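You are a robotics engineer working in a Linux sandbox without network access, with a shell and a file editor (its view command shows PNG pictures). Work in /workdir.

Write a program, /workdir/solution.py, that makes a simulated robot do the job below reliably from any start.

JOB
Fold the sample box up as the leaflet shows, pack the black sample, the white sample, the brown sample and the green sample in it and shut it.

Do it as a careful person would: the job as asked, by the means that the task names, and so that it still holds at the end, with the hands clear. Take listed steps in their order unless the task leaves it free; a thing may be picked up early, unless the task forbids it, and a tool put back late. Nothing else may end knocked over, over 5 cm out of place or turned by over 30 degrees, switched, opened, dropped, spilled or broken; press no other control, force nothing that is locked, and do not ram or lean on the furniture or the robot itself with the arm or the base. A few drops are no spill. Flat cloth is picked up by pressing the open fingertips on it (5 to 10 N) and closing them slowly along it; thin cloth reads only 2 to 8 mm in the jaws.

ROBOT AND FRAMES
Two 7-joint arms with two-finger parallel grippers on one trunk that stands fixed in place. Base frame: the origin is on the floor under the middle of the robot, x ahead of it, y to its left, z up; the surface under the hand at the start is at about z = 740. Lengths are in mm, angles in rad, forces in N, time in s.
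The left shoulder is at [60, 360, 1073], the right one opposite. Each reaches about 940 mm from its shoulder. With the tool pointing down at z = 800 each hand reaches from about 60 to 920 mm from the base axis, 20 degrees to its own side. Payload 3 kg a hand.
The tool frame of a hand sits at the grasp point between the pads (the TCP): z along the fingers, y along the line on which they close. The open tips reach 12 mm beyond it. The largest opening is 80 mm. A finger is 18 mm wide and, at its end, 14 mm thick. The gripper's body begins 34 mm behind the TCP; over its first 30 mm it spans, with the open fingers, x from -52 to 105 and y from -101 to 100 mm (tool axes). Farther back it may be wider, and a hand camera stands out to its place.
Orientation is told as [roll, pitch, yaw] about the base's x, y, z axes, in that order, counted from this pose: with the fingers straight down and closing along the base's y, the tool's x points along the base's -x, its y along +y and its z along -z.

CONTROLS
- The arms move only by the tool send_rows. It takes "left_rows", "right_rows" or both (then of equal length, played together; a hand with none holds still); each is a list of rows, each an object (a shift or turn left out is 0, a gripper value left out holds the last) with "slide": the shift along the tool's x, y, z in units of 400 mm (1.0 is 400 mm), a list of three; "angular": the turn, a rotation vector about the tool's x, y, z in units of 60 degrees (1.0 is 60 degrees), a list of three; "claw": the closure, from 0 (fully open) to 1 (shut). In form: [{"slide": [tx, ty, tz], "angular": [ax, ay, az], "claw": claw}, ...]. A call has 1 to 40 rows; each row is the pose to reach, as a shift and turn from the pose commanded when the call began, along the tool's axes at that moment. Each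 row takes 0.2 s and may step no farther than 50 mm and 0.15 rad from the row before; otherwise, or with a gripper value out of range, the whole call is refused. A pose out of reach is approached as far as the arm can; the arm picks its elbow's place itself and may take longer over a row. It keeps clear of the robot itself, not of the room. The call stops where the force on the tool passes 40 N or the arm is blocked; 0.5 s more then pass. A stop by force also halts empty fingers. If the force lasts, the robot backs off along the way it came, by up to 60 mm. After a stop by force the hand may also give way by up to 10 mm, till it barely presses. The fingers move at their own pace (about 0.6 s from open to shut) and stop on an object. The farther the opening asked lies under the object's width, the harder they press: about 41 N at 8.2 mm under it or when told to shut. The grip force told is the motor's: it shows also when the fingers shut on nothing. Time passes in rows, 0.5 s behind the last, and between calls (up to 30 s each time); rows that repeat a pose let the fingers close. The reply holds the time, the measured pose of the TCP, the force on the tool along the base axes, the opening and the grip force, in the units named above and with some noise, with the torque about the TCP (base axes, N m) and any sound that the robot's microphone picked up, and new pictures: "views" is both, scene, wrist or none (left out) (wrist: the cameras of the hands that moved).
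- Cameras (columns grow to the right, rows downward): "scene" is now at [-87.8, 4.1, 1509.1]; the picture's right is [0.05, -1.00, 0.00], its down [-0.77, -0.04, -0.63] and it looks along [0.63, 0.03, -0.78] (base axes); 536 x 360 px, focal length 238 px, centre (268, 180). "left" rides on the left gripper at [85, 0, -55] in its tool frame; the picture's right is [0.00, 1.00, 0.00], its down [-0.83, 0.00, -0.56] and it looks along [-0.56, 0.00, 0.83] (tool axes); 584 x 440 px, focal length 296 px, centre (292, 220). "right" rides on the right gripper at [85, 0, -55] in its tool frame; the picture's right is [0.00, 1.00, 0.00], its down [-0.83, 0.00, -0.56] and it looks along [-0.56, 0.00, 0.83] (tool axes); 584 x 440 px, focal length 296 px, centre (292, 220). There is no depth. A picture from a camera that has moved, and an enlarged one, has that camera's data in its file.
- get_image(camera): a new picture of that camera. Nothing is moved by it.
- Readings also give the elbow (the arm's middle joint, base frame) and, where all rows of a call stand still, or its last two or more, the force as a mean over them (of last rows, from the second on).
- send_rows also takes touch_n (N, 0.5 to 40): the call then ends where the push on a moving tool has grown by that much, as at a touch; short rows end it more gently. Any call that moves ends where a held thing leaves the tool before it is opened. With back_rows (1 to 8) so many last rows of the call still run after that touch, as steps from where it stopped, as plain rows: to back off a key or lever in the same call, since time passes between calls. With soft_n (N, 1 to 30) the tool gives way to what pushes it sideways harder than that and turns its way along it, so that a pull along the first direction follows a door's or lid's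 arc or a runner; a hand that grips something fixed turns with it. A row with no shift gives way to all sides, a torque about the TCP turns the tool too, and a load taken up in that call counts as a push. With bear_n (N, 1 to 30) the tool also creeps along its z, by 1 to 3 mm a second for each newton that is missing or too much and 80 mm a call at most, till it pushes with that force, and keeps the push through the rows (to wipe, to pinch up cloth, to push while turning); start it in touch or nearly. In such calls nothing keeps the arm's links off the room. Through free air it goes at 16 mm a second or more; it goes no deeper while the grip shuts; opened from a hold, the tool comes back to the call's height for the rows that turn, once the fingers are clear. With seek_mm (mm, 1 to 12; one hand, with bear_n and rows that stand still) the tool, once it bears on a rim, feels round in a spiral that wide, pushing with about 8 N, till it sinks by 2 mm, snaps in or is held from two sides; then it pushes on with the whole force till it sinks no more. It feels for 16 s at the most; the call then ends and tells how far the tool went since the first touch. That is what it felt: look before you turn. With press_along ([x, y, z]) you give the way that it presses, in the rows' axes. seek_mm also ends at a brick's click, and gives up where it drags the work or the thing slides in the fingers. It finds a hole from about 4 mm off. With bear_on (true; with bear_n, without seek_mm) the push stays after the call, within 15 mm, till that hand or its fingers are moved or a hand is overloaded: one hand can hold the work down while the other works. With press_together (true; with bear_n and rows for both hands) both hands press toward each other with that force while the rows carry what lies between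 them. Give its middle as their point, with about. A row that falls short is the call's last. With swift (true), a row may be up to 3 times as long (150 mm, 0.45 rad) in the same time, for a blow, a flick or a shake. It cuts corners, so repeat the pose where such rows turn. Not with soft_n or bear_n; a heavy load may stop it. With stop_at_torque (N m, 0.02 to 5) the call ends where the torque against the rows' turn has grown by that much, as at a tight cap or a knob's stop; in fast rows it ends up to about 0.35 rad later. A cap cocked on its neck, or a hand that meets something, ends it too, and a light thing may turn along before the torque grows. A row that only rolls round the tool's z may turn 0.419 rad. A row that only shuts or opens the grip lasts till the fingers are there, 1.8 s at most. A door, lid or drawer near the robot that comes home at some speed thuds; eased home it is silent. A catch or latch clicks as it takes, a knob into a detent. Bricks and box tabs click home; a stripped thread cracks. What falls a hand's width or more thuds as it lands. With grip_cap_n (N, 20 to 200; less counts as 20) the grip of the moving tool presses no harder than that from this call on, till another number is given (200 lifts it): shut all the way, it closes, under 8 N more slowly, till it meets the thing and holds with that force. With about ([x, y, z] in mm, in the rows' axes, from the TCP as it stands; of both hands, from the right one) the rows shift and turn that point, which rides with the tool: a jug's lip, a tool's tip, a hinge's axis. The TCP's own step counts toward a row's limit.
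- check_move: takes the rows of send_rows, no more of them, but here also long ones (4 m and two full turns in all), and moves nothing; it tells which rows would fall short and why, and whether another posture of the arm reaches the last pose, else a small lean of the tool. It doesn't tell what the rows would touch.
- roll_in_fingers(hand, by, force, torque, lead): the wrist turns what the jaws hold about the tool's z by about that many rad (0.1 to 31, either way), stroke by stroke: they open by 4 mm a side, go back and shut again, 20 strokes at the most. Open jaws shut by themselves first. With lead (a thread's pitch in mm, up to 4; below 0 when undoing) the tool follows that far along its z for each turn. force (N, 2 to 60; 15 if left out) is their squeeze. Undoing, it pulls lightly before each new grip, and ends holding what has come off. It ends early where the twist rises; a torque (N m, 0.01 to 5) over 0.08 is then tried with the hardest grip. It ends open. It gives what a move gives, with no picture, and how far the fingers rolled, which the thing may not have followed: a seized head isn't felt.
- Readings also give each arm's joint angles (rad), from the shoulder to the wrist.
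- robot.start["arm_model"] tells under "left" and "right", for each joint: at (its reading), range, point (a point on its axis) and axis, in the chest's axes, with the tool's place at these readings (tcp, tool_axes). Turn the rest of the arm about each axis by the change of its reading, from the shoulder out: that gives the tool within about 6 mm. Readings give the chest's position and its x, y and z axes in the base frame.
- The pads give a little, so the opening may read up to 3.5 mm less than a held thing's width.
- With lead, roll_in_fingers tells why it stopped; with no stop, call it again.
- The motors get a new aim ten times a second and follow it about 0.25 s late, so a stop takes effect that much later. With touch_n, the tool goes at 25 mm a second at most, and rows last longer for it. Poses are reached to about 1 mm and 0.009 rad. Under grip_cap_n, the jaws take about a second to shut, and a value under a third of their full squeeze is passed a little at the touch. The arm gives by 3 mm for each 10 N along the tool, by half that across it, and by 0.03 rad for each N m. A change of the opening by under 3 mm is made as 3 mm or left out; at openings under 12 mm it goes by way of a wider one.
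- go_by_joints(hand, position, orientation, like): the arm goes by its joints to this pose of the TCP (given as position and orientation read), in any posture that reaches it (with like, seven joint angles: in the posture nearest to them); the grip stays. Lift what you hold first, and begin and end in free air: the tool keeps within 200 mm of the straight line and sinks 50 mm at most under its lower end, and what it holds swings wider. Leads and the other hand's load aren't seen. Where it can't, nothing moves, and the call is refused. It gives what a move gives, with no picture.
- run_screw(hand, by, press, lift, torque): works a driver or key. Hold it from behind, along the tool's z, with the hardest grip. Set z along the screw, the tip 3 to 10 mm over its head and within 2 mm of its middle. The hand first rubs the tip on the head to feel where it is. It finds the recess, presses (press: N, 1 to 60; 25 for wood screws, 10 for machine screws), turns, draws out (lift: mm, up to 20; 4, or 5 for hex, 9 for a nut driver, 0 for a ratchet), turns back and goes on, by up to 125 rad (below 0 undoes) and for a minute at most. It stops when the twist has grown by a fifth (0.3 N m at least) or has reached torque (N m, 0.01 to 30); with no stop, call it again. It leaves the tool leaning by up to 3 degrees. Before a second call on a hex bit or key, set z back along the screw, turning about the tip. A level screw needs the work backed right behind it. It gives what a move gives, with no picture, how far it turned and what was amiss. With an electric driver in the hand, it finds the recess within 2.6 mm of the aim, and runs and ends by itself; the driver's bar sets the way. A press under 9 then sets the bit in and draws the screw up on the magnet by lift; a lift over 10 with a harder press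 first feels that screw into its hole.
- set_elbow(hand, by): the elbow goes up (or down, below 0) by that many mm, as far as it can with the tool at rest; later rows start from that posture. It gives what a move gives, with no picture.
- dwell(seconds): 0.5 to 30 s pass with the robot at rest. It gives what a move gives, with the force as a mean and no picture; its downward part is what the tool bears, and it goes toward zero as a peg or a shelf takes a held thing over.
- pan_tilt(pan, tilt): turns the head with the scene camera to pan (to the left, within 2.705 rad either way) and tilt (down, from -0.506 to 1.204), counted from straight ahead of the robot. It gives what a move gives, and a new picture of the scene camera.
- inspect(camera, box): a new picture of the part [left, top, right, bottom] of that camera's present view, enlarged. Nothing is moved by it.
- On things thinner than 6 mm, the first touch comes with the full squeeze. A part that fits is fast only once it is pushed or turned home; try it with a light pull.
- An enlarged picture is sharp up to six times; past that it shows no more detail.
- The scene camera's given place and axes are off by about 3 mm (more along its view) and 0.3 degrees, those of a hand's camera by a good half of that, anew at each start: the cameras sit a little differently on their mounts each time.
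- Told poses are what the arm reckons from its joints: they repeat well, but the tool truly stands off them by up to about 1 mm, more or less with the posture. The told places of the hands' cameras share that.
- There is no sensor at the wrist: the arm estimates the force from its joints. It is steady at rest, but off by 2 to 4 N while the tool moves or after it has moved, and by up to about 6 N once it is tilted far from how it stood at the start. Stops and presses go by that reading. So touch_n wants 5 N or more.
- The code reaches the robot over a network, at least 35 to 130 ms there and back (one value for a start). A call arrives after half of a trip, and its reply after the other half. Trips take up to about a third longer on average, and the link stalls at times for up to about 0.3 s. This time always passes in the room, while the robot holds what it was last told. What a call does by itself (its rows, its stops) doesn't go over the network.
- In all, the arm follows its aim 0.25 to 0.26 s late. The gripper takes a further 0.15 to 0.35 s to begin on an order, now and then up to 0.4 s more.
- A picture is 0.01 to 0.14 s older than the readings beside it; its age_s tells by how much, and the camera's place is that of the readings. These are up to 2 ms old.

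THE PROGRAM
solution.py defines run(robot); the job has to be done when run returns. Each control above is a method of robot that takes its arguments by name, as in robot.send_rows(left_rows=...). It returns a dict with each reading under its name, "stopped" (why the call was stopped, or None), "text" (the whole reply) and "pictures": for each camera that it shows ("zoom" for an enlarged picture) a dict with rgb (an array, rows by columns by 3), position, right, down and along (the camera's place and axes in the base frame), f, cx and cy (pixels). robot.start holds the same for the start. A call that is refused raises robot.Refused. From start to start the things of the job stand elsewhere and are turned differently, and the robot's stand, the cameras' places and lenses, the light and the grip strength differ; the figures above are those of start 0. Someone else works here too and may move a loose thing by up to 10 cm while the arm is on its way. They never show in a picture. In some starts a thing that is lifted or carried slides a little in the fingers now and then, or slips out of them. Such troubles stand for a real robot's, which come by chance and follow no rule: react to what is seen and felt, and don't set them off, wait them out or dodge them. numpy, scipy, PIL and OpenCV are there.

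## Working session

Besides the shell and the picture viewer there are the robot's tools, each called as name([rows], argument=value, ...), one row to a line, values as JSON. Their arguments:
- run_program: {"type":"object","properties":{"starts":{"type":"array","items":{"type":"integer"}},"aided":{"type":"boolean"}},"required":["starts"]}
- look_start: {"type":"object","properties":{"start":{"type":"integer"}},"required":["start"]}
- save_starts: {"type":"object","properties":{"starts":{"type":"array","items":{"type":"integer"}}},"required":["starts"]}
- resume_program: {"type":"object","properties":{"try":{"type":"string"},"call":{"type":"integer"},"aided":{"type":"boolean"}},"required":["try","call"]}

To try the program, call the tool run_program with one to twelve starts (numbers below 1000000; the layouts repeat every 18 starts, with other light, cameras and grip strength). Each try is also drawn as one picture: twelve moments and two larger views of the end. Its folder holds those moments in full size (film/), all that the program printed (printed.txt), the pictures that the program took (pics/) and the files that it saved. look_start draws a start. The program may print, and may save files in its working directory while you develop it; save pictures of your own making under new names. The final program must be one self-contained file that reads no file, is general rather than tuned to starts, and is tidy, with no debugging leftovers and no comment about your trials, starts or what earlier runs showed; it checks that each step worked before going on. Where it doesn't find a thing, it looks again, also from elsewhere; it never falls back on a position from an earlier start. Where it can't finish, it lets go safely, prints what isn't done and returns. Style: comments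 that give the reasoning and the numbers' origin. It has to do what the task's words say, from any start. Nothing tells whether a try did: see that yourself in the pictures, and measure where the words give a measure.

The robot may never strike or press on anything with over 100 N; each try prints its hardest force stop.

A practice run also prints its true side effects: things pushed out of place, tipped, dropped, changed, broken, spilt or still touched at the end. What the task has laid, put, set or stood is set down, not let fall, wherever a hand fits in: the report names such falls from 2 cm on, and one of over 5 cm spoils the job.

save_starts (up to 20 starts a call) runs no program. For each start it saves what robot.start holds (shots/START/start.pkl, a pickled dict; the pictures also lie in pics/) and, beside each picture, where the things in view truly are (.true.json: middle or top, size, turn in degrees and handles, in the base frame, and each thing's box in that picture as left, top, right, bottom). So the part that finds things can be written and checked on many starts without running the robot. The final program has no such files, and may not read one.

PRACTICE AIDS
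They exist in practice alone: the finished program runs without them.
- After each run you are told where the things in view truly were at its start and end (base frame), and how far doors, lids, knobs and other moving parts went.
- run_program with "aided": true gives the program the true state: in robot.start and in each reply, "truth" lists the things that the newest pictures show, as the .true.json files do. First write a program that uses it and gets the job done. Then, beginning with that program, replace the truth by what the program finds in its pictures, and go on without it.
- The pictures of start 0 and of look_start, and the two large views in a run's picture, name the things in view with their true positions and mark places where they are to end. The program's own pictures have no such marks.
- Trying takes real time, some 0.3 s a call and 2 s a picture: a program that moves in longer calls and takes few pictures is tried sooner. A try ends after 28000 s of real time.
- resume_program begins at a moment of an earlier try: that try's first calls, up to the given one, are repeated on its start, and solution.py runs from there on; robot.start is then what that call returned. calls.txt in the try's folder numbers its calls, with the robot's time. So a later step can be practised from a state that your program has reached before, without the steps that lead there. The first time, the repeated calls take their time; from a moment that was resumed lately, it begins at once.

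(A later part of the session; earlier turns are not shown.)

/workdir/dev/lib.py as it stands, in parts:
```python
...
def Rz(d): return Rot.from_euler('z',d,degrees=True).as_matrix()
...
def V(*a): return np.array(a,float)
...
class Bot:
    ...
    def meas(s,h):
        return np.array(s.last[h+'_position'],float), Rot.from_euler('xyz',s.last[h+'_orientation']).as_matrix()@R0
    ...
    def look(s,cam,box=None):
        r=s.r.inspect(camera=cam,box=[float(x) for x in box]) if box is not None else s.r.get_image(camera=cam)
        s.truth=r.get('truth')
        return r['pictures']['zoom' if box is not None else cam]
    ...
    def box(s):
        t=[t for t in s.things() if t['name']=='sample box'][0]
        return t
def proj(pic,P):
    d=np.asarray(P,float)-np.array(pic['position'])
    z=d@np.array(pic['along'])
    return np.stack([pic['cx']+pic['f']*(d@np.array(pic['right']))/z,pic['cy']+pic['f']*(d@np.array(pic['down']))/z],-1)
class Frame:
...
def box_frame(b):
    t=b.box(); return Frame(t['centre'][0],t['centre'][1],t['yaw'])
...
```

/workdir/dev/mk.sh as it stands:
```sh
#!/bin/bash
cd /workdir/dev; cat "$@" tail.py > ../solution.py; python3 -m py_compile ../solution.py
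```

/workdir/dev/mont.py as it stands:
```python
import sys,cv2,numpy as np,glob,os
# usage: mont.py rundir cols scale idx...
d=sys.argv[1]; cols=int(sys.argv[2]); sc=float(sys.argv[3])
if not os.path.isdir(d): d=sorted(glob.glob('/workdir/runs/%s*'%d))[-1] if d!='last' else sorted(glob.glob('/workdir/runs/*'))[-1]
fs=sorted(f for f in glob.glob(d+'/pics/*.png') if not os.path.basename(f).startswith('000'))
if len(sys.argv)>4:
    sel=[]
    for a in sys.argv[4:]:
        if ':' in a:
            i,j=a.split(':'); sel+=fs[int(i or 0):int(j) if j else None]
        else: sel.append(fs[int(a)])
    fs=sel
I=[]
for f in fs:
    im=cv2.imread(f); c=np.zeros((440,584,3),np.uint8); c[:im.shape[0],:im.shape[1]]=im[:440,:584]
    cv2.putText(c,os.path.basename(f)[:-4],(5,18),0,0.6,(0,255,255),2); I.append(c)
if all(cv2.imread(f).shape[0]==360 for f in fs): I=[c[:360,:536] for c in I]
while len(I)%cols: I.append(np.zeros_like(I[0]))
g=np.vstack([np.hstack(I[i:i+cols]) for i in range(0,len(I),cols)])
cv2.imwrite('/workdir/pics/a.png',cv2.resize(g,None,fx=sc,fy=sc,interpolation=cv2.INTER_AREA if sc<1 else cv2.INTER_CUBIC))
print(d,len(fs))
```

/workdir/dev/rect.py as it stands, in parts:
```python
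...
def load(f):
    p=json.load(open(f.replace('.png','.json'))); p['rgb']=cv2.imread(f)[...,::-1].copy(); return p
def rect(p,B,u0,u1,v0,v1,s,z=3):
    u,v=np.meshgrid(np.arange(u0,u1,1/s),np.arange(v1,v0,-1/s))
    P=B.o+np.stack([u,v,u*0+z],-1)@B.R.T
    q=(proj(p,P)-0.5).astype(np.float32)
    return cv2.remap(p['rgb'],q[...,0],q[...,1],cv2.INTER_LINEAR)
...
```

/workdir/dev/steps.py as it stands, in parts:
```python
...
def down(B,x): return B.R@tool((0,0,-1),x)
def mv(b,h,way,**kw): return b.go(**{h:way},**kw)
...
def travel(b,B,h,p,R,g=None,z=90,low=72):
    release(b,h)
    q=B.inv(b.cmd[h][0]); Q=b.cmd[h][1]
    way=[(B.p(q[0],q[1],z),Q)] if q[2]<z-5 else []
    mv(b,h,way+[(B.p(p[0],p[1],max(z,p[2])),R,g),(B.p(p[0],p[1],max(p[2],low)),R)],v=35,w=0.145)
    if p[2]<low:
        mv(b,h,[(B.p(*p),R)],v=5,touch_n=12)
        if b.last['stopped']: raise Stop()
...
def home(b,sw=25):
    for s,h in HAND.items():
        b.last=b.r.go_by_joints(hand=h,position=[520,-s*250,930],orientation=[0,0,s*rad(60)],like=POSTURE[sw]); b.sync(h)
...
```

resume_program(try="055_start16", call=335, aided=true)

```text
start 16: the program ran to its end; ended at 708 s after 23 calls; force stops 0; side effects: none; picture: runs/056_start16/film.png
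truly, at the start (base frame, mm): sample box middle [426.0, 20.0, 741.0], turned -92.0 degrees; sample middle [435.0, -222.0, 762.0], turned -98.0 degrees; sample box inside top [428.0, 20.0, 743.0], turned -92.0 degrees; sample middle [512.0, -236.0, 762.0], turned -105.0 degrees; sample middle [589.0, -250.0, 762.0], turned -103.0 degrees; sample middle [665.0, -265.0, 762.0], turned -96.0 degrees; sample board middle [550.0, -243.0, 746.0], turned -101.0 degrees; sample box left lid wing middle [634.0, 127.0, 741.0], turned to 0.0 degrees (shut 90.0, open 0.0); sample box lid middle [627.0, 14.0, 741.0], turned to 0.0 degrees (shut 90.0, open 0.0); sample box lid flap middle [721.0, 11.0, 741.0], turned to 0.0 degrees (shut 90.0, open 0.0); sample box left back ear middle [532.0, 140.0, 741.0], turned to 0.0 degrees (shut 90.0, open 0.0); sample box right side middle [422.0, -103.0, 741.0], turned to 0.0 degrees (shut 90.0, open 0.0); sample box back wall middle [529.0, 17.0, 741.0], turned to -0.0 degrees (shut 90.0, open 0.0); sample box right front ear middle [317.0, -99.0, 741.0], turned to -0.0 degrees (shut 90.0, open 0.0); box leaflet middle [741.0, 409.0, 873.0], turned -82.0 degrees; sample box right back ear middle [525.0, -106.0, 741.0], turned to 0.0 degrees (shut 90.0, open 0.0)
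truly, at the end (base frame, mm): sample box middle [432.0, 20.0, 741.0], turned -93.0 degrees; sample middle [415.0, 62.0, 753.0], turned -93.0 degrees; sample box inside top [433.0, 20.0, 743.0], turned -93.0 degrees; sample middle [407.0, -20.0, 753.0], turned -92.0 degrees; sample middle [477.0, 59.0, 753.0], turned -93.0 degrees; sample middle [472.0, -20.0, 753.0], turned -93.0 degrees; sample box left side middle [437.0, 122.0, 763.0], turned to 89.4 degrees (shut 90.0, open 0.0); sample box left lid wing middle [439.0, 118.0, 765.0], turned to 87.4 degrees (shut 90.0, open 0.0); sample box right side middle [426.0, -81.0, 763.0], turned to 89.4 degrees (shut 90.0, open 0.0); sample box right lid wing middle [428.0, -78.0, 765.0], turned to 87.4 degrees (shut 90.0, open 0.0); sample box left back ear middle [513.0, 93.0, 763.0], turned to 91.7 degrees (shut 90.0, open 0.0); sample box lid middle [436.0, 20.0, 781.0], turned to 91.9 degrees (shut 90.0, open 0.0); sample box wall top middle [353.0, 25.0, 785.0], turned to 80.1 degrees (shut 90.0, open 0.0); sample box front wall middle [350.0, 25.0, 763.0], turned to 89.4 degrees (shut 90.0, open 0.0); sample box inner wall middle [357.0, 24.0, 765.0], turned to 98.8 degrees (shut 90.0, open 0.0); sample box lid flap middle [362.0, 24.0, 761.0], turned to 94.9 degrees (shut 90.0, open 0.0)
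truly, parts that move: sample box left lid wing turns from 90 (shut) to 0 (open) degrees: 0 at the start, 0 to 97.9 on the way, 87.4 at the end; sample box lid turns from 90 (shut) to 0 (open) degrees: 0 at the start, 0 to 91.9 on the way, 91.9 at the end; sample box lid flap turns from 90 (shut) to 0 (open) degrees: 0 at the start, 0 to 158.3 on the way, 94.9 at the end; sample box left back ear turns from 90 (shut) to 0 (open) degrees: 0 at the start, 0 to 91.9 on the way, 91.7 at the end; sample box right side turns from 90 (shut) to 0 (open) degrees: 0 at the start, 0 to 89.4 on the way, 89.4 at the end; sample box back wall turns from 90 (shut) to 0 (open) degrees: -0 at the start, -0 to 90.7 on the way, 90.7 at the end; sample box right front ear turns from 90 (shut) to 0 (open) degrees: -0 at the start, -0 to -0 on the way, -0 at the end; sample box right back ear turns from 90 (shut) to 0 (open) degrees: 0 at the start, 0 to 92.8 on the way, 92.8 at the end
free [None, 71.7, 95.0, 86.5, 86.6, 91.9, 92.8] [ 0.1 -1.   1. ] -93.0 0 [0.4 0.8 0.8] [-0.1  1.4  0.3]
5 s [None, 71.7, 95.0, 86.5, 86.6, 91.9, 92.8] [ 0.1 -1.   1. ] -93.0 0 [0.4 0.8 0.8] [-0.1  1.4  0.3]
top [90.6, 71.8, 95.0, 86.5, 86.6, 91.9, None] [ 0.1 -1.   1. ] -93.0 0 [ 1.2 -0.3  2.8] [-0.5  1.  -1.7]
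   >> 667.4 right hand out of reach, approached as far as the arm can: row 3 (row 3: the arm would meet the other arm; short by 6.0 mm and 0.0 rad)
push [90.6, 71.8, 95.0, 86.5, 86.6, 91.9, None] [ 0.1 -1.   1. ] -93.0 0 [ 1.  -0.6  1.3] [-0.3  2.1 -1.5]
in [90.7, 80.6, 95.7, 86.8, 86.9, 91.9, None] [ 0.1 -1.   1. ] -93.0 0 [1.6 1.8 2.3] [-0.1  2.  -0.3]
shut [90.7, 91.4, 94.9, 87.4, 87.4, 91.7, None] [ 0.1 -1.   1. ] -93.0 0 [0.1 1.5 6.1] [-0.9  1.4 -1.9]
up [90.7, 91.9, 94.9, 87.4, 87.4, 91.7, None] [ 0.1 -1.   1. ] -93.0 0 [0.7 0.  0.7] [-1.   1.2 -1. ]
away [None, 91.9, 94.9, 87.4, 87.4, 91.7, None] [ 0.1 -1.   1. ] -93.0 0 [ 2.  -0.1  0.9] [0.8 1.5 0. ]
20 s [None, 91.9, 94.9, 87.4, 87.4, 91.7, None] [ 0.1 -1.   1. ] -93.0 0 [ 2.  -0.1  0.9] [0.8 1.5 0. ]
```

```bash
cd /workdir/dev && python3 mont.py last 2 1 1 -1
```

```text
/workdir/runs/056_start16 2
```

View /workdir/pics/a.png

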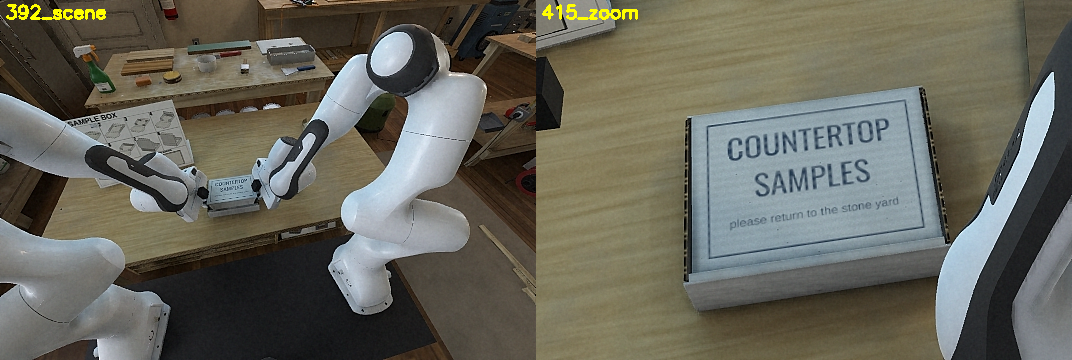

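```bash
cd /workdir/dev && cat top.py rect.py; ls ../shots/0 ../shots/0/pics; python3 -c "
import json
t=json.load(open('/workdir/shots/1/pics/000_scene.true.json'))
for x in t['things']:
    if 'sample box ' not in x['name'] or 'inside' in x['name']: print(x)
print({k:v for k,v in t.items() if k!='things'})
"; cat ../shots/1/pics/000_scene.json
```

```text
from lib import *
import pickle
T=[]
for s in range(18):
    p=pickle.load(open(f'/workdir/shots/{s}/start.pkl','rb'))['pictures']['scene']
    x,y=np.meshgrid(np.arange(1050,150,-3.),np.arange(700,-450,-4.)*0+np.arange(700,-450,-4.),indexing='ij')
    x,y=np.meshgrid(np.arange(1050,150,-3.),np.arange(650,-400,-3.),indexing='ij')
    q=(proj(p,np.stack([x,y,x*0+740],-1))-.5).astype(np.float32)
    im=cv2.remap(p['rgb'],q[...,0],q[...,1],cv2.INTER_LINEAR)
    for X in range(200,1001,200):
        for Y in range(-400,601,200): cv2.circle(im,(int((650-Y)/3),int((1050-X)/3)),2,(255,0,0) if Y else (0,0,255),-1)
    cv2.putText(im,str(s),(5,25),0,0.8,(255,255,0),2); T.append(im)
T+= [T[0]*0]*2
cv2.imwrite('/workdir/pics/a.png',np.vstack([np.hstack(T[i:i+5]) for i in range(0,20,5)])[...,::-1])
from lib import *
def load(f):
    p=json.load(open(f.replace('.png','.json'))); p['rgb']=cv2.imread(f)[...,::-1].copy(); return p
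def rect(p,B,u0,u1,v0,v1,s,z=3):
    u,v=np.meshgrid(np.arange(u0,u1,1/s),np.arange(v1,v0,-1/s))
    P=B.o+np.stack([u,v,u*0+z],-1)@B.R.T
    q=(proj(p,P)-0.5).astype(np.float32)
    return cv2.remap(p['rgb'],q[...,0],q[...,1],cv2.INTER_LINEAR)
if __name__=='__main__':
    B=Frame(498,56,-87.5)
    d='/workdir/runs/004_start13/pics/'
    for n in ('002_left','004_left','013_left'):
        p=load(d+n+'.png')
        s=3
        im=rect(p,B,-160,160,-190,330,s)
        m=(im[...,2].astype(int)-im[...,0]>-12)&(im.max(-1)>110)
        c=max(cv2.findContours(m.astype(np.uint8),cv2.RETR_EXTERNAL,cv2.CHAIN_APPROX_NONE)[0],key=cv2.contourArea)
        a=cv2.approxPolyDP(c,2.0,True)[:,0]
        print(n,[(round(x/s-160,1),round(330-y/s,1)) for x,y in a.tolist()])
../shots/0:
pics
start.pkl

../shots/0/pics:
000_left.json
000_left.png
000_left.true.json
000_right.json
000_right.png
000_right.true.json
000_scene.json
000_scene.png
000_scene.true.json
{'name': 'sample box', 'centre': [475.0, 21.0, 741.0], 'size': [203.0, 163.0, 3.0], 'yaw': -78.0, 'tilt': 0, 'foot_top_z': [740.0, 743.0], 'box': [213, 170, 266, 211]}
{'name': 'sample', 'centre': [615.0, -318.0, 762.0], 'size': [70.0, 45.0, 20.0], 'yaw': 73.0, 'tilt': 0, 'foot_top_z': [752.0, 772.0], 'box': [295, 150, 309, 160]}
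{'name': 'sample box inside', 'top': [477.0, 21.0, 743.0], 'size': [176.0, 126.0], 'yaw': -78.0}
{'name': 'sample', 'centre': [541.0, -292.0, 762.0], 'size': [70.0, 45.0, 20.0], 'yaw': 66.0, 'tilt': 0, 'foot_top_z': [752.0, 772.0], 'box': [293, 161, 309, 172]}
{'name': 'sample', 'centre': [468.0, -265.0, 762.0], 'size': [70.0, 45.0, 20.0], 'yaw': 68.0, 'tilt': 0, 'foot_top_z': [752.0, 772.0], 'box': [292, 173, 308, 185]}
{'name': 'sample', 'centre': [395.0, -239.0, 762.0], 'size': [70.0, 45.0, 20.0], 'yaw': 75.0, 'tilt': 0, 'foot_top_z': [752.0, 772.0], 'box': [291, 187, 307, 198]}
{'name': 'sample board', 'centre': [505.0, -279.0, 746.0], 'size': [100.0, 310.0, 12.0], 'yaw': 70.0, 'tilt': 0, 'foot_top_z': [740.0, 752.0], 'box': [286, 150, 312, 204]}
{'time_s': 0.0}
{"position": [-90.1, -13.7, 1507.6], "right": [-0.1811, -0.9835, 0.0], "down": [-0.774, 0.1425, -0.6169], "along": [0.6067, -0.1117, -0.7871], "f": 204.4, "cx": 268.0, "cy": 180.0, "age_s": 0.046}
```

```bash
cd /workdir/dev && cat > /tmp/top2.py <<'E'
import sys; sys.path.insert(0,'/workdir/dev')
from lib import *
import pickle
BL=[(-103.5,-124.5),(-98,-172.3),(98,-172.3),(103.5,-124.5),(143,-134),(143,129),(102,124),(132.5,168),(132.5,256),(92,279),(81,312.5),(-81,312.5),(-92,279),(-132.5,256),(-132.5,168),(-102,124),(-143,129),(-143,-134)]
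T=[]
for s in range(18):
    p=pickle.load(open(f'/workdir/shots/{s}/start.pkl','rb'))['pictures']['scene']
    x,y=np.meshgrid(np.arange(1100,150,-3.),np.arange(750,-450,-3.),indexing='ij')
    q=(proj(p,np.stack([x,y,x*0+740],-1))-.5).astype(np.float32)
    im=cv2.remap(p['rgb'],q[...,0],q[...,1],cv2.INTER_LINEAR)
    px=lambda P:np.array([[(750-a[1])/3,(1100-a[0])/3] for a in P]).astype(np.int32)
    for X in range(200,1001,200):
        for Y in range(-400,601,200): cv2.circle(im,tuple(px([(X,Y)])[0].tolist()),2,(255,0,0) if Y else (0,0,255),-1)
    th=json.load(open(f'/workdir/shots/{s}/pics/000_scene.true.json'))['things']
    for t in th:
        if t['name'] in('box leaflet','sample board'):
            F=Frame(*t['centre'][:2],t['yaw']); a,b=np.array(t['size'][:2])/2
            cv2.polylines(im,[px([F.p(i*a,j*b,0) for i,j in((1,1),(1,-1),(-1,-1),(-1,1))])],True,(0,255,0) if 'board' in t['name'] else (255,0,255),1)
        if t['name']=='sample box':
            F=Frame(*t['centre'][:2],t['yaw']); cv2.polylines(im,[px([F.p(u,v,0) for u,v in BL])],True,(255,255,0),1)
    cv2.putText(im,str(s),(5,25),0,0.8,(255,255,0),2); T.append(im)
T+= [T[0]*0]*2
cv2.imwrite('/workdir/pics/a.png',np.vstack([np.hstack(T[i:i+4]) for i in range(0,20,4)])[...,::-1])
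E
python3 /tmp/top2.py
```

```text
(no output)
```

View /workdir/pics/a.png

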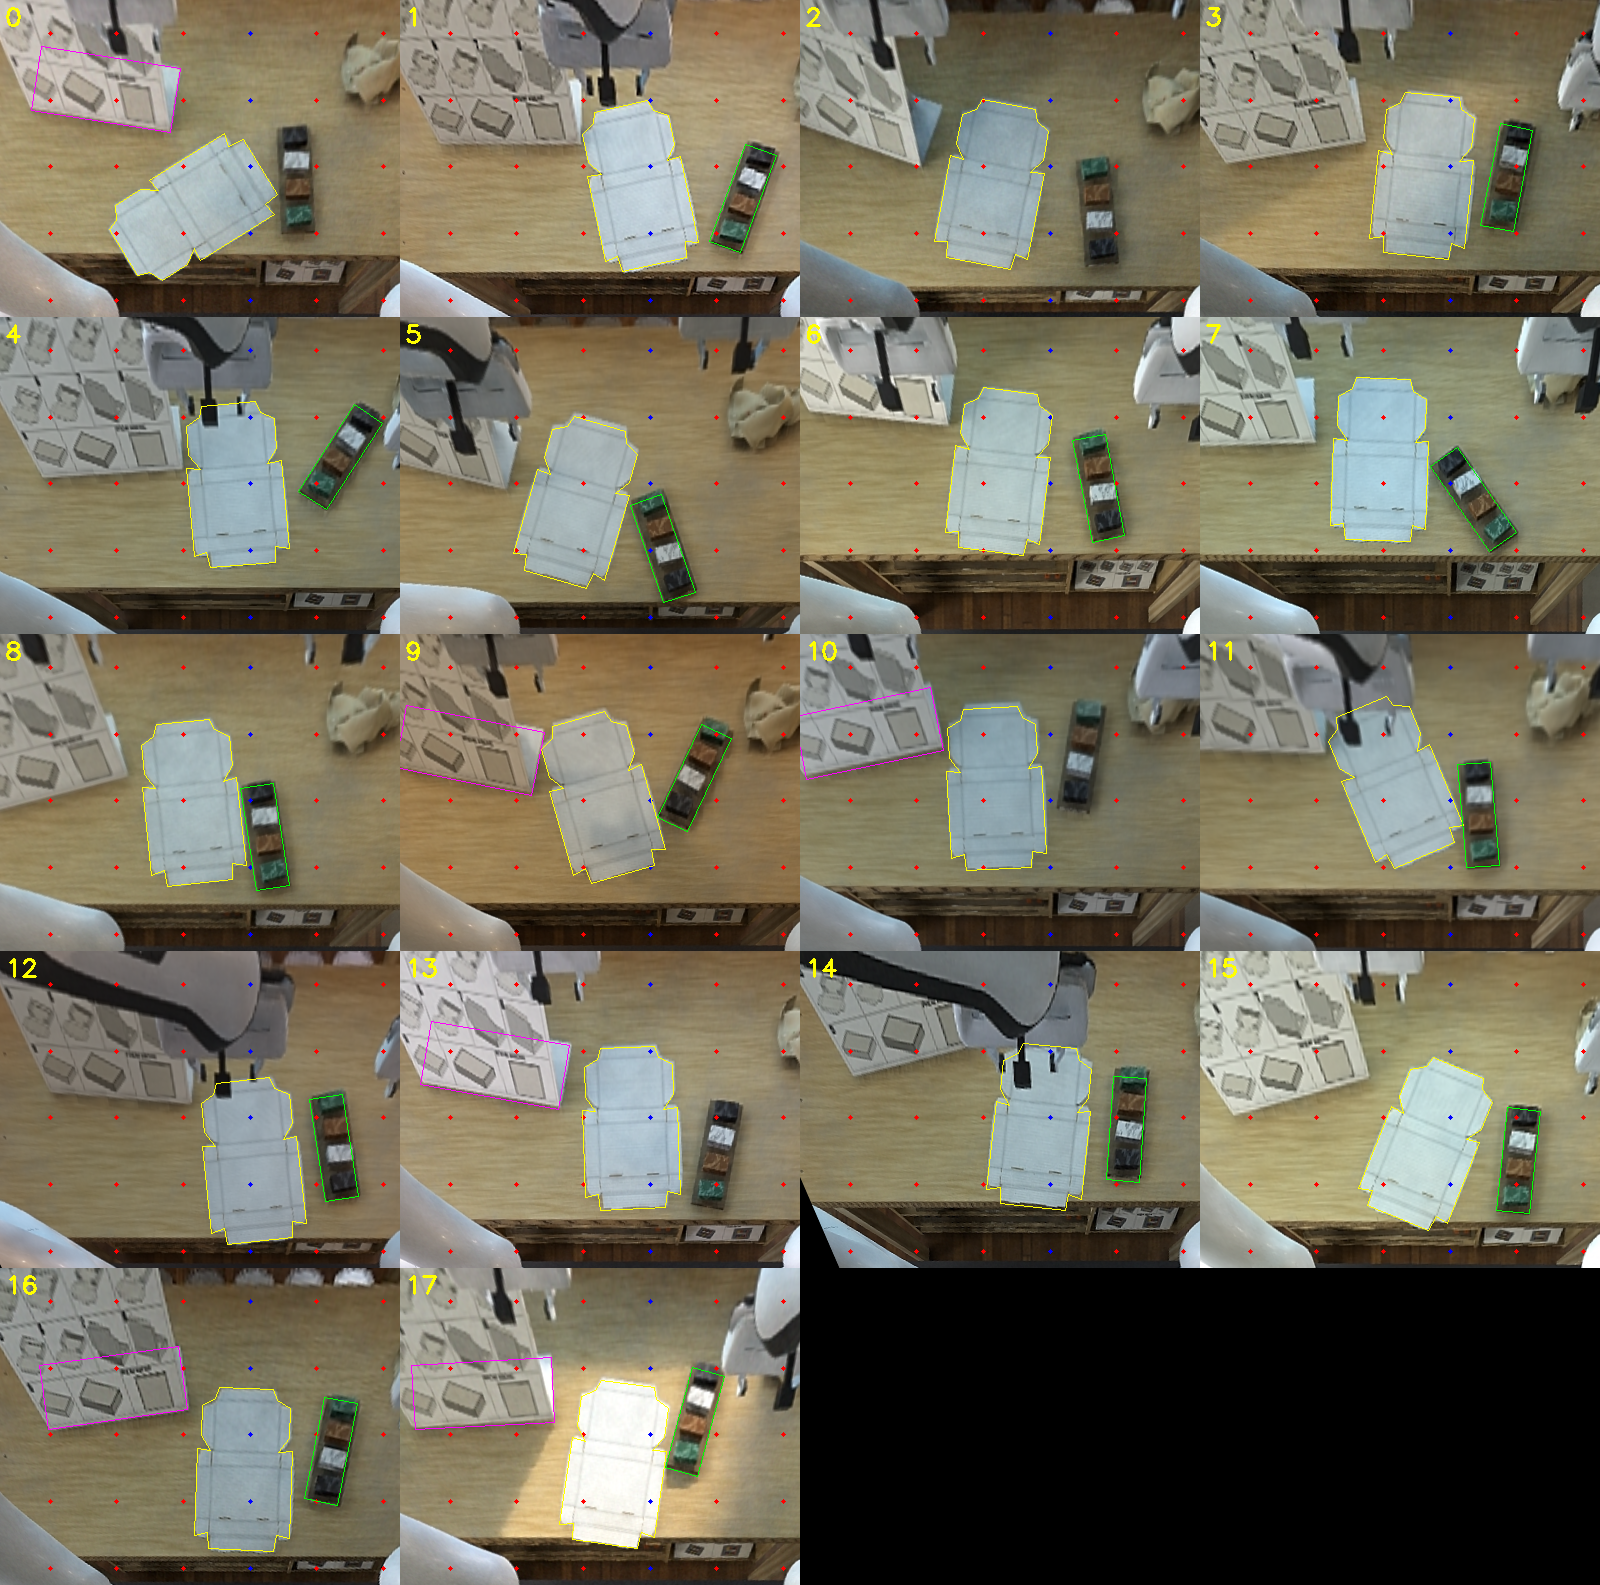

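```bash
cd /workdir && grep -il "drag\|slide" dev/e*.py dev/s2.py dev/steps_old.py; for r in runs/00* runs/01*; do echo "== $r: $(sed -n '/^def run/,$p' $r/solution.py | head -8 | tr '\n' ' ' | cut -c1-260)"; done
```

```text
== runs/002_start1: 
== runs/003_start7: def run(robot):     s=robot.start     print(json.dumps(s.get('truth')))     r=robot.inspect(camera='scene',box=[90,45,215,140])     print(r['text'], r.keys())     r=robot.inspect(camera='scene',box=[95,50,155,95])     r=robot.inspect(camera='scene',box=[150,50
== runs/004_start13: def run(robot):     b=Bot(robot); B=box_frame(b)     print(B.o,B.yaw)     # camera straight down above points     Rt=B.R@Rz(90)@R0@Ry(34.0)     cam=V(85,0,-55)     print(Rt@V(-.56,0,.83))     for v,hh in ((60,420),(-70,230),(60,230),(210,230)): 
== runs/005_start13: def run(robot):     b=Bot(robot); B=box_frame(b)     b.go(left=(V(550,200,950),R0),right=(V(550,-150,900),R0))     Rl=Rx(-80)@Rz(-90)@R0@Ry(34)     b.go(left=(V(550,120,970),Rl))     c=V(550,-150,900)     for yaw,g in ((0,80),(90,80),(90,0)):         b.go(righ
== runs/006_start13: def run(robot):     b=Bot(robot); B=box_frame(b); B=Frame(498,56.5,-87.5)     RL=B.R@tool((0,0,-1),(-1,0,0)); RR=B.R@tool((0,0,-1),(0,-1,0))     b.go(left=[(B.p(-30,0,120),RL,0),(B.p(-30,0,22),RL,0)],right=[(B.p(166,0,120),RR,0),(B.p(166,0,20),RR,0)])     st(b
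== runs/007_start13: def run(robot):     b=Bot(robot); B=box_frame(b); B=Frame(498,56.5,-87.5)     RL=B.R@tool((0,0,-1),(-1,0,0)); RR=B.R@tool((0,0,-1),(0,-1,0))     b.go(left=[(B.p(-20,0,120),RL,0),(B.p(-20,0,22),RL,0)],right=[(B.p(166,0,120),RR,0),(B.p(166,0,20),RR,0)])     b.go
== runs/008_start13: def run(robot):     b=Bot(robot); B=box_frame(b); B=Frame(498,56.5,-87.5)     RL=B.R@tool((0,0,-1),(-1,0,0)); RR=B.R@tool((0,0,-1),(0,-1,0))     b.go(left=[(B.p(-50,0,120),RL,0),(B.p(-50,0,22),RL,0)],right=[(B.p(166,0,120),RR,0),(B.p(166,0,20),RR,0)])     b.go
== runs/009_start13: def run(robot):     b=Bot(robot); B=Frame(498,56.5,-87.5)     RL=B.R@tool((0,0,-1),(-1,0,0)); RR=B.R@tool((0,0,-1),(0,-1,0)); RX=B.R@tool((0,0,-1),(1,0,0))     b.go(left=[(B.p(-50,0,120),RL,0),(B.p(-50,0,22),RL,0)],right=[(B.p(166,0,120),RR,0),(B.p(166,0,20),R
== runs/010_start13: def run(robot):     b=Bot(robot); B=Frame(498,56.5,-87.5)     RL=B.R@tool((0,0,-1),(-1,0,0)); RR=B.R@tool((0,0,-1),(0,-1,0)); RX=B.R@tool((0,0,-1),(1,0,0))     S=['right side']     b.go(left=[(B.p(0,60,120),RL,80),(B.p(0,60,25),RL,80)],right=(B.p(260,0,200),RX
== runs/011_start13: def run(robot):     b=Bot(robot); B=Frame(498,56.5,-87.7)     RL=B.R@tool((0,0,-1),(-1,0,0)); RR=B.R@tool((0,0,-1),(0,-1,0)); RX=B.R@tool((0,0,-1),(1,0,0))     S=['right side']     b.go(left=[(B.p(-60,0,120),RL,0),(B.p(-60,0,22),RL,0)],right=[(B.p(166,0,120),R
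== runs/012_start13: def run(robot):     b=Bot(robot); B=Frame(498,56.5,-87.7)     RL=B.R@tool((0,0,-1),(-1,0,0)); RR=B.R@tool((0,0,-1),(0,-1,0)); RX=B.R@tool((0,0,-1),(1,0,0))     S=['right side']     b.go(left=[(B.p(-70,0,120),RL,0),(B.p(-70,0,22),RL,0)],right=[(B.p(166,0,120),R
== runs/013_start5: def run(robot):     b=Bot(robot); B=box_frame(b)     def pr(t): print(t,b.last['t'],*[(b.last[h+'_elbow'],b.last[h+'_joint angles']) for h in('left','right')])     b.go(left=(B.p(-120,0,100),down(B,(-1,0,0))),right=(B.p(200,0,100),down(B,(1,0,0)))); pr('0')   
== runs/014_start16: def run(robot):     b=Bot(robot); B=box_frame(b)     home(b,30)     part1(b,B) _run=run def run(robot):     try: _run(robot)     except Stop: print('stop') 
== runs/015_start16: def run(robot):     b=Bot(robot); B=Frame(426,20,-92)     st(b,B); print(b.last['text'])     b.cmd['left']=(B.p(-70,20,8),down(B,(-1,0,0)))     R=down(B,(0,-1,0))     for u,z in[(165.3,20),(165.3,15),(165.3,13),(165.3,12),(165.3,11),(163,11),(161,11),(159.3,11
== runs/016_start16: def run(robot):     b=Bot(robot); B=box_frame(b)     home(b,35)     part1(b,B) _run=run def run(robot):     try: _run(robot)     except Stop: print('stop') 
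== runs/017_start16: def run(robot):     b=Bot(robot); B=box_frame(b)     home(b,35)     part1(b,B) _run=run def run(robot):     try: _run(robot)     except Stop: print('stop') 
== runs/018_start16: def run(robot):     b=Bot(robot); B=Frame(426.3,20,-92)     b.cmd['left']=(B.p(-70,20,8),down(B,(-1,0,0)))     R=down(B,(0,-1,0)); L=44     at=lambda d,z:(B.p(101.3+d+14,-15,z),R)     for z in(14,13.3,12.6,12):         mv(b,'right',[at(L+4,16),at(L+4,z+1),at(L
== runs/019_start16: def run(robot):     b=Bot(robot); B=box_frame(b)     home(b,35)     part1(b,B) _run=run def run(robot):     try: _run(robot)     except Stop: print('stop') sed: can't read runs/002_start1/solution.py: No such file or directory
```

```bash
cd /workdir/dev && cat > e20.py <<'E'
def run(robot):
    b=Bot(robot); B=box_frame(b); h='left'
    home(b,35)
    def A(t):
        b.look('scene'); x=b.box(); print(t,x['centre'],x['yaw'],b.meas(h)[0],b.F(h))
    R=down(B,(-1,0,0))
    travel(b,B,h,(0,25,20),R,80,low=35)
    mv(b,h,[(B.p(0,25,z),R) for z in(18,17,16,15,14)],v=3); A('touch')
    for n,(du,dv,dy) in((8,(0,-40,0)),(8,(-40,0,0)),(8,(0,0,20)),(15,(40,40,0)),(15,(0,0,-20))):
        p,R=b.cmd[h]
        mv(b,h,[(p,R)]*3+[(p+B.R@V(du,dv,0),Rz(dy)@R)],v=5,w=0.04,bear_n=n); A((n,du,dv,dy))
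    p,R=b.cmd[h]; mv(b,h,[(p+V(0,0,40),R)],v=8); A('up')
E
./mk.sh lib.py steps.py e20.py
```

```text
(no output)
```

run_program(starts=[13], aided=true)

```text
start 13: the program ran to its end; ended at 22 s after 13 calls; force stops 1, the hardest at 40 N; side effects: sample box is still touched; picture: runs/057_start13/film.png
truly, at the start (base frame, mm): sample box middle [498.0, 56.0, 741.0], turned -88.0 degrees; sample middle [594.0, -215.0, 762.0], turned 83.0 degrees; sample box inside top [500.0, 56.0, 743.0], turned -88.0 degrees; sample middle [517.0, -201.0, 762.0], turned 76.0 degrees; sample middle [441.0, -187.0, 762.0], turned 78.0 degrees; sample middle [364.0, -173.0, 762.0], turned 85.0 degrees; sample box left back ear middle [595.0, 183.0, 741.0], turned to 0.0 degrees (shut 90.0, open 0.0); sample box left lid wing middle [697.0, 178.0, 741.0], turned to 0.0 degrees (shut 90.0, open 0.0); sample box back wall middle [601.0, 61.0, 741.0], turned to -0.0 degrees (shut 90.0, open 0.0); sample box left side middle [493.0, 179.0, 741.0], turned to 0.0 degrees (shut 90.0, open 0.0); sample box lid middle [699.0, 65.0, 741.0], turned to 0.0 degrees (shut 90.0, open 0.0); sample box lid flap middle [793.0, 69.0, 741.0], turned to 0.0 degrees (shut 90.0, open 0.0); box leaflet middle [757.0, 466.0, 873.0], turned -100.0 degrees; sample box left front ear middle [387.0, 174.0, 741.0], turned to -0.0 degrees (shut 90.0, open 0.0); sample box right lid wing middle [707.0, -48.0, 741.0], turned to 0.0 degrees (shut 90.0, open 0.0); sample box right back ear middle [606.0, -62.0, 741.0], turned to 0.0 degrees (shut 90.0, open 0.0)
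truly, at the end (base frame, mm): sample box middle [472.0, 86.0, 741.0], turned -88.0 degrees; sample middle [594.0, -215.0, 762.0], turned 83.0 degrees; sample middle [517.0, -201.0, 762.0], turned 76.0 degrees; sample middle [441.0, -187.0, 762.0], turned 78.0 degrees; sample middle [364.0, -173.0, 762.0], turned 85.0 degrees; sample box back wall middle [575.0, 89.0, 741.0], turned to 0.0 degrees (shut 90.0, open 0.0); sample box left side middle [468.0, 209.0, 742.0], turned to 0.0 degrees (shut 90.0, open 0.0); sample box front wall middle [369.0, 83.0, 742.0], turned to 0.0 degrees (shut 90.0, open 0.0); sample box right side middle [476.0, -37.0, 742.0], turned to 0.0 degrees (shut 90.0, open 0.0); sample box wall top middle [344.0, 82.0, 742.0], turned to -0.0 degrees (shut 90.0, open 0.0); sample box left back ear middle [571.0, 212.0, 742.0], turned to 0.0 degrees (shut 90.0, open 0.0); sample box right back ear middle [578.0, -34.0, 742.0], turned to 0.0 degrees (shut 90.0, open 0.0); sample box left front ear middle [363.0, 205.0, 742.0], turned to 0.0 degrees (shut 90.0, open 0.0); sample box inner wall middle [320.0, 81.0, 742.0], turned to -0.0 degrees (shut 90.0, open 0.0); sample box right front ear middle [371.0, -40.0, 742.0], turned to 0.0 degrees (shut 90.0, open 0.0); sample box lid middle [673.0, 92.0, 741.0], turned to -0.0 degrees (shut 90.0, open 0.0)
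truly, parts that move: sample box left back ear turns from 90 (shut) to 0 (open) degrees: 0 at the start, 0 to 0 on the way, 0 at the end; sample box left lid wing turns from 90 (shut) to 0 (open) degrees: 0 at the start, 0 to 0 on the way, 0 at the end; sample box back wall turns from 90 (shut) to 0 (open) degrees: -0 at the start, -0 to -0 on the way, 0 at the end; sample box left side turns from 90 (shut) to 0 (open) degrees: 0 at the start, 0 to 0 on the way, 0 at the end; sample box lid turns from 90 (shut) to 0 (open) degrees: 0 at the start, 0 to 0 on the way, -0 at the end; sample box lid flap turns from 90 (shut) to 0 (open) degrees: 0 at the start, 0 to 0 on the way, 0 at the end; sample box left front ear turns from 90 (shut) to 0 (open) degrees: -0 at the start, -0 to -0 on the way, 0 at the end; sample box right lid wing turns from 90 (shut) to 0 (open) degrees: 0 at the start, 0 to 0 on the way, 0 at the end
touch [498.0, 56.0, 741.0] -88.0 [524.2  56.5 755.3] [-0.4 -0.8  6.7]
(8, 0, -40, 0) [473.0, 54.0, 741.0] -88.0 [485.8  55.1 755.2] [3.5 0.1 9. ]
(8, -40, 0, 0) [471.0, 85.0, 741.0] -89.0 [483.   93.3 755.4] [ 0.9 -4.5  9.4]
(8, 0, 0, 20) [470.0, 87.0, 741.0] -88.0 [483.   95.2 755.3] [-0.6 -0.1  9.7]
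STOPPED stopped in row 6 (left hand): the force on the tool passed its limit at 40 N (the readings are from after the stop); the commanded pose is now the measured one
stop
```

```bash
cd /workdir/dev && python3 -c "
import json
t=json.load(open('/workdir/shots/13/pics/000_scene.true.json'))
for x in t['things']:
    if 'sample box ' in x['name'] or 'leaf' in x['name']: print({k:v for k,v in x.items() if k!='box'})
" | cut -c1-260; python3 rect.py; ls ../runs/004*/pics | tr '\n' ' '; cat > /tmp/r.py <<'E'
import sys; sys.path.insert(0,'/workdir/dev')
from rect import *
B=Frame(498,56,-87.5); d='/workdir/runs/004_start13/pics/'
I=[rect(load(d+n+'.png'),B,-160,160,-190,330,2.4) for n in('002_left','004_left')]
cv2.imwrite('/workdir/pics/a.png',np.hstack(I)[...,::-1])
E
python3 /tmp/r.py
```

```text
{'name': 'sample box inside', 'top': [500.0, 56.0, 743.0], 'size': [176.0, 126.0], 'yaw': -88.0}
{'name': 'sample box left back ear', 'centre': [595.0, 183.0, 741.0], 'handles': [[614.0, 175.0, 741.0]], 'moves': 'turns', 'axis': [0.04, -1.0, 0.0], 'pivot': [571.0, 183.0, 741.0], 'now': 0.0, 'shut_open': [90.0, 0.0]}
{'name': 'sample box left lid wing', 'centre': [697.0, 178.0, 741.0], 'handles': [[706.0, 189.0, 741.0]], 'moves': 'turns', 'axis': [1.0, 0.04, 0.0], 'pivot': [695.0, 162.0, 741.0], 'now': 0.0, 'shut_open': [90.0, 0.0]}
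{'name': 'sample box back wall', 'centre': [601.0, 61.0, 741.0], 'moves': 'turns', 'axis': [0.04, -1.0, 0.0], 'pivot': [579.0, 60.0, 741.0], 'now': -0.0, 'shut_open': [90.0, 0.0]}
{'name': 'sample box left side', 'centre': [493.0, 179.0, 741.0], 'moves': 'turns', 'axis': [1.0, 0.04, 0.0], 'pivot': [494.0, 157.0, 741.0], 'now': 0.0, 'shut_open': [90.0, 0.0]}
{'name': 'sample box lid', 'centre': [699.0, 65.0, 741.0], 'moves': 'turns', 'axis': [0.04, -1.0, 0.0], 'pivot': [622.0, 61.0, 741.0], 'now': 0.0, 'shut_open': [90.0, 0.0]}
{'name': 'sample box lid flap', 'centre': [793.0, 69.0, 741.0], 'handles': [[802.0, 69.0, 741.0]], 'moves': 'turns', 'axis': [0.04, -1.0, 0.0], 'pivot': [775.0, 68.0, 741.0], 'now': 0.0, 'shut_open': [90.0, 0.0]}
{'name': 'box leaflet', 'centre': [757.0, 466.0, 873.0], 'size': [420.0, 193.0, 265.0], 'yaw': -100.0, 'tilt': 0, 'foot_top_z': [740.0, 1005.0]}
{'name': 'sample box left front ear', 'centre': [387.0, 174.0, 741.0], 'handles': [[367.0, 165.0, 741.0]], 'moves': 'turns', 'axis': [-0.04, 1.0, 0.0], 'pivot': [414.0, 176.0, 741.0], 'now': -0.0, 'shut_open': [90.0, 0.0]}
{'name': 'sample box right lid wing', 'centre': [707.0, -48.0, 741.0], 'handles': [[717.0, -59.0, 741.0]], 'moves': 'turns', 'axis': [-1.0, -0.04, 0.0], 'pivot': [703.0, -32.0, 741.0], 'now': 0.0, 'shut_open': [90.0, 0.0]}
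{'name': 'sample box right back ear', 'centre': [606.0, -62.0, 741.0], 'handles': [[624.0, -57.0, 741.0]], 'moves': 'turns', 'axis': [0.04, -1.0, 0.0], 'pivot': [581.0, -64.0, 741.0], 'now': 0.0, 'shut_open': [90.0, 0.0]}
002_left [(-74.3, 310.7), (-77.0, 307.7), (-86.3, 279.0), (-92.7, 274.7), (-93.7, 270.0), (-98.7, 267.0), (-120.3, 259.7), (-126.0, 256.7), (-127.7, 254.3), (-127.7, 167.3), (-119.7, 152.0), (-113.3, 143.0), (-101.3, 130.3), (-92.7, 128.7), (-92.3, 125.7), (-96.0, 124.7), (-97.3, 122.7), (-96.7, 80.7), (-98.3, 79.0), (-99.0, 128.0), (-101.7, 129.0), (-104.7, 128.0), (-127.3, 127.0), (-133.7, 116.3), (-137.3, 107.0), (-137.3, 81.0), (-139.3, 75.7), (-140.0, 50.7), (-139.7, -78.7), (-137.7, -83.3), (-138.0, -108.0), (-137.0, -117.7), (-128.7, -134.3), (-125.7, -136.3), (-101.3, -136.0), (-99.3, -133.3), (-99.7, -126.3), (-98.7, -128.3), (-96.3, -127.3), (-94.7, -128.7), (-91.7, -167.7), (-90.3, -173.3), (-89.0, -174.3), (-71.3, -174.7), (-64.7, -177.7), (-37.7, -177.7), (-31.0, -174.7), (37.3, -174.3), (42.3, -174.7), (47.0, -177.3), (75.0, -177.7), (80.7, -174.7), (100.0, -174.7), (102.0, -171.7), (105.0, -128.7), (106.7, -127.3), (109.3, -128.3), (110.0, -134.0), (111.7, -136.0), (137.7, -136.0), (147.0, -120.7), (149.0, -113.7), (148.3, -82.3), (150.0, -78.3), (151.0, -37.0), (150.3, -26.7), (151.7, -2.0), (150.7, 16.3), (151.0, 67.0), (150.3, 76.7), (148.0, 82.3), (148.0, 108.0), (138.0, 127.3), (127.0, 128.7), (115.3, 128.7), (112.7, 129.7), (110.3, 128.3), (109.3, 126.0), (108.7, 78.0), (107.0, 80.7), (107.3, 124.0), (106.3, 125.7), (103.3, 126.0), (104.0, 129.0), (111.3, 130.7), (117.0, 134.7), (126.0, 146.0), (137.3, 168.0), (136.7, 255.0), (132.7, 258.0), (107.3, 267.7), (103.3, 270.7), (102.3, 275.0), (97.0, 277.7), (87.3, 307.0), (86.3, 309.0),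 (83.3, 311.0)]
004_left [(-149.3, 99.3), (-148.7, 98.0), (-150.0, 97.7), (-147.7, 92.3), (-148.7, 88.0), (-147.3, 87.0), (-147.0, 85.0), (-148.7, 84.0), (-148.3, 82.3), (-151.7, 82.7), (-150.7, 80.3), (-153.0, 78.7), (-152.3, 74.7), (-154.0, 70.7), (-154.7, 73.7), (-153.7, 74.0), (-155.7, 73.3), (-155.7, 71.7), (-154.0, 70.7), (-154.3, 69.3), (-150.3, 68.0), (-151.3, 69.3), (-149.7, 70.3), (-146.7, 69.0), (-150.0, 65.7), (-149.3, 64.3), (-150.3, 61.7), (-152.7, 61.0), (-152.0, 60.3), (-150.0, 62.7), (-148.7, 61.3), (-147.7, 62.0), (-149.0, 63.0), (-147.7, 64.0), (-146.7, 62.3), (-143.7, 63.3), (-143.0, 61.7), (-145.0, 60.7), (-145.3, 61.3), (-145.3, 58.3), (-141.7, 56.3), (-141.3, 54.7), (-143.3, 53.3), (-141.3, 50.7), (-139.7, 50.7), (-139.3, 52.3), (-140.0, 53.3), (-142.7, 53.3), (-139.7, 55.3), (-137.7, 55.0), (-137.3, 53.0), (-138.7, 51.7), (-135.0, 52.0), (-133.0, 49.7), (-133.7, 48.0), (-136.0, 50.3), (-137.0, 49.3), (-133.7, 43.7), (-132.0, 45.3), (-132.7, 47.0), (-134.0, 47.0), (-133.0, 49.0), (-130.7, 48.7), (-129.3, 45.7), (-129.7, 43.7), (-133.0, 43.0), (-133.0, 40.7), (-138.7, 46.3), (-137.7, 44.7), (-138.3, 44.0), (-141.7, 46.7), (-139.0, 47.0), (-140.0, 49.0), (-140.0, 47.3), (-141.0, 47.0), (-142.3, 49.0), (-144.7, 49.7), (-145.0, 51.7), (-146.7, 51.0), (-160.0, 62.3), (-160.0, 43.3), (-146.7, 33.0), (-140.7, 30.3), (-141.0, -66.7), (-140.7, -77.0), (-139.0, -79.7), (-139.3, -113.3), (-129.0, -133.7), (-101.0, -133.7), (-100.7, -79.0), (-99.0, -78.3), (-98.0, -79.3), (-97.7, -82.0), (-99.7, -90.7), (-99.3, -123.7), (-98.3, -125.3), (-96.0, -125.0), (-95.0, -126.0), (-94.3, -147.7), (-92.7, -168.3), (-91.3, -172.3), (-71.0, -172.7), (-67.0, -175.3), (-46.7, -175.7), (-37.0, -175.3), (-34.3, -173.0), (-31.0, -172.3), (33.7, -172.0), (42.7, -172.7), (46.3, -175.3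), (75.3, -175.3), (79.3, -172.0), (99.7, -172.0), (100.7, -170.3), (103.3, -125.3), (107.7, -124.3), (107.7, -86.0), (106.0, -81.7), (107.0, -78.0), (109.3, -78.7), (109.7, -133.3), (135.0, -134.0), (138.0, -133.0), (147.7, -114.7), (147.7, -79.0), (149.3, -77.7), (150.0, -73.7), (150.0, 7.3), (149.0, 12.7), (157.0, 26.3), (159.7, 28.3), (159.7, 89.7), (149.7, 80.0), (147.3, 82.7), (147.7, 96.7), (109.0, 97.0), (109.0, 80.3), (108.0, 79.7), (106.3, 80.7), (105.7, 83.0), (105.3, 97.3), (-96.7, 99.3), (-98.0, 98.7), (-97.3, 82.7), (-98.0, 80.0), (-100.0, 79.3), (-101.0, 81.3), (-101.3, 99.3), (-138.3, 99.7), (-139.7, 91.0)]
013_left [(-160.0, 315.0), (-160.0, 302.7), (-154.0, 309.7), (-151.0, 311.7), (-149.7, 308.7), (-146.7, 307.3), (-148.0, 306.3), (-146.7, 305.7), (-147.0, 303.3), (-145.7, 300.7), (-146.7, 301.3), (-148.7, 299.7), (-145.7, 298.3), (-147.7, 296.3), (-146.7, 294.7), (-148.7, 291.0), (-150.0, 290.7), (-149.3, 289.7), (-146.7, 290.7), (-146.0, 293.7), (-144.7, 292.7), (-146.3, 291.3), (-145.0, 291.7), (-144.0, 290.3), (-149.7, 287.3), (-151.3, 287.3), (-151.0, 289.0), (-152.7, 288.7), (-153.7, 289.7), (-153.0, 290.7), (-155.7, 294.7), (-153.7, 297.3), (-151.3, 296.3), (-151.7, 299.7), (-153.3, 299.7), (-153.3, 298.0), (-154.7, 299.3), (-153.3, 300.7), (-154.0, 302.0), (-152.3, 302.3), (-152.3, 303.7), (-154.3, 303.7), (-154.0, 301.7), (-154.7, 299.7), (-156.7, 298.7), (-156.3, 296.7), (-158.3, 295.3), (-160.0, 295.7), (-160.0, 294.0), (-158.7, 295.3), (-158.7, 293.3), (-160.0, 293.3), (-160.0, 284.3), (-158.0, 282.7), (-159.3, 281.7), (-160.0, 283.0), (-160.0, 260.3), (-144.3, 248.0), (-138.7, 245.7), (-130.3, 231.3), (-128.0, 225.3), (-129.0, 208.7), (-128.3, 168.0), (-120.3, 153.3), (-111.0, 140.7), (-102.3, 133.0), (-94.0, 130.0), (-94.0, 127.3), (-98.0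, 125.3), (-97.7, 82.3), (-99.3, 79.0), (-101.0, 80.0), (-101.0, 129.0), (-128.3, 128.7), (-138.7, 109.7), (-139.0, 81.0), (-141.0, 77.0), (-141.3, -19.0), (150.0, -22.0), (149.3, 78.0), (147.3, 80.7), (147.3, 109.3), (137.3, 128.7), (123.3, 130.3), (117.0, 130.3), (119.3, 130.3), (119.3, 129.0), (109.3, 129.0), (109.0, 79.7), (107.3, 79.0), (106.0, 81.7), (106.0, 125.3), (102.0, 126.3), (102.0, 130.7), (108.3, 132.0), (114.7, 135.7), (123.3, 145.0), (136.7, 169.3), (136.7, 209.0), (159.7, 243.7), (159.7, 302.7), (128.0, 269.0), (143.0, 244.0), (146.0, 243.0), (129.0, 213.3), (126.7, 211.0), (102.3, 210.7), (100.3, 212.3), (99.3, 214.3), (100.3, 219.7), (96.7, 222.3), (95.0, 228.3), (96.7, 239.0), (98.7, 243.7), (103.7, 248.0), (102.3, 253.7), (108.7, 268.3), (102.0, 271.7), (101.0, 278.0), (95.7, 279.7), (85.0, 312.3), (15.0, 313.3), (-76.0, 312.7), (-77.7, 310.7), (-87.7, 280.3), (-88.7, 279.0), (-93.7, 277.3), (-94.7, 270.7), (-88.0, 269.7), (-83.3, 255.3), (-85.0, 249.7), (-80.7, 246.0), (-78.3, 239.7), (-77.7, 229.0), (-78.7, 224.7), (-82.3, 221.7), (-81.3, 217.3), (-83.7, 213.0), (-107.7, 212.7), (-124.7, 243.7), (-125.3, 246.0), (-122.7, 246.7), (-122.3, 248.3), (-128.7, 253.0), (-129.0, 254.3), (-131.7, 255.7), (-138.7, 262.7), (-140.7, 263.3), (-141.0, 265.3), (-139.3, 265.7), (-139.3, 267.7), (-141.0, 269.7), (-145.7, 271.3), (-144.3, 272.7), (-141.3, 272.0), (-142.3, 273.3), (-141.3, 276.0), (-142.3, 276.7), (-141.0, 279.0), (-139.0, 279.3), (-137.3, 276.7), (-138.0, 278.0), (-136.3, 280.3), (-134.7, 279.0), (-133.3, 279.3), (-133.0, 278.0), (-131.3, 277.3), (-133.7, 276.0), (-133.7, 274.0), (-131.7, 274.3), (-131.3, 275.7), (-130.0, 275.0), (-131.7, 271.0), (-128.7, 274.7), (-128.7, 271.7), (-127.3, 270.0), (-126.3, 272.0), (-125.0, 271.3), (-125.7, 268.7), (-124.3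, 268.0), (-126.0, 266.0), (-119.3, 261.0), (-120.0, 258.7), (-118.3, 257.3), (-119.0, 255.0), (-116.7, 257.3), (-108.7, 271.3), (-109.0, 273.3), (-146.7, 314.7)]
000_left.json 000_left.png 000_right.json 000_right.png 000_scene.json 000_scene.png 002_left.json 002_left.png 004_left.json 004_left.png 005_zoom.json 005_zoom.png 006_zoom.json 006_zoom.png 009_left.json 009_left.png 010_zoom.json 010_zoom.png 011_zoom.json 011_zoom.png 013_left.json 013_left.png 014_zoom.json 014_zoom.png 015_zoom.json 015_zoom.png 019_left.json 019_left.png 021_left.json 021_left.png 024_left.json 024_left.png 
```

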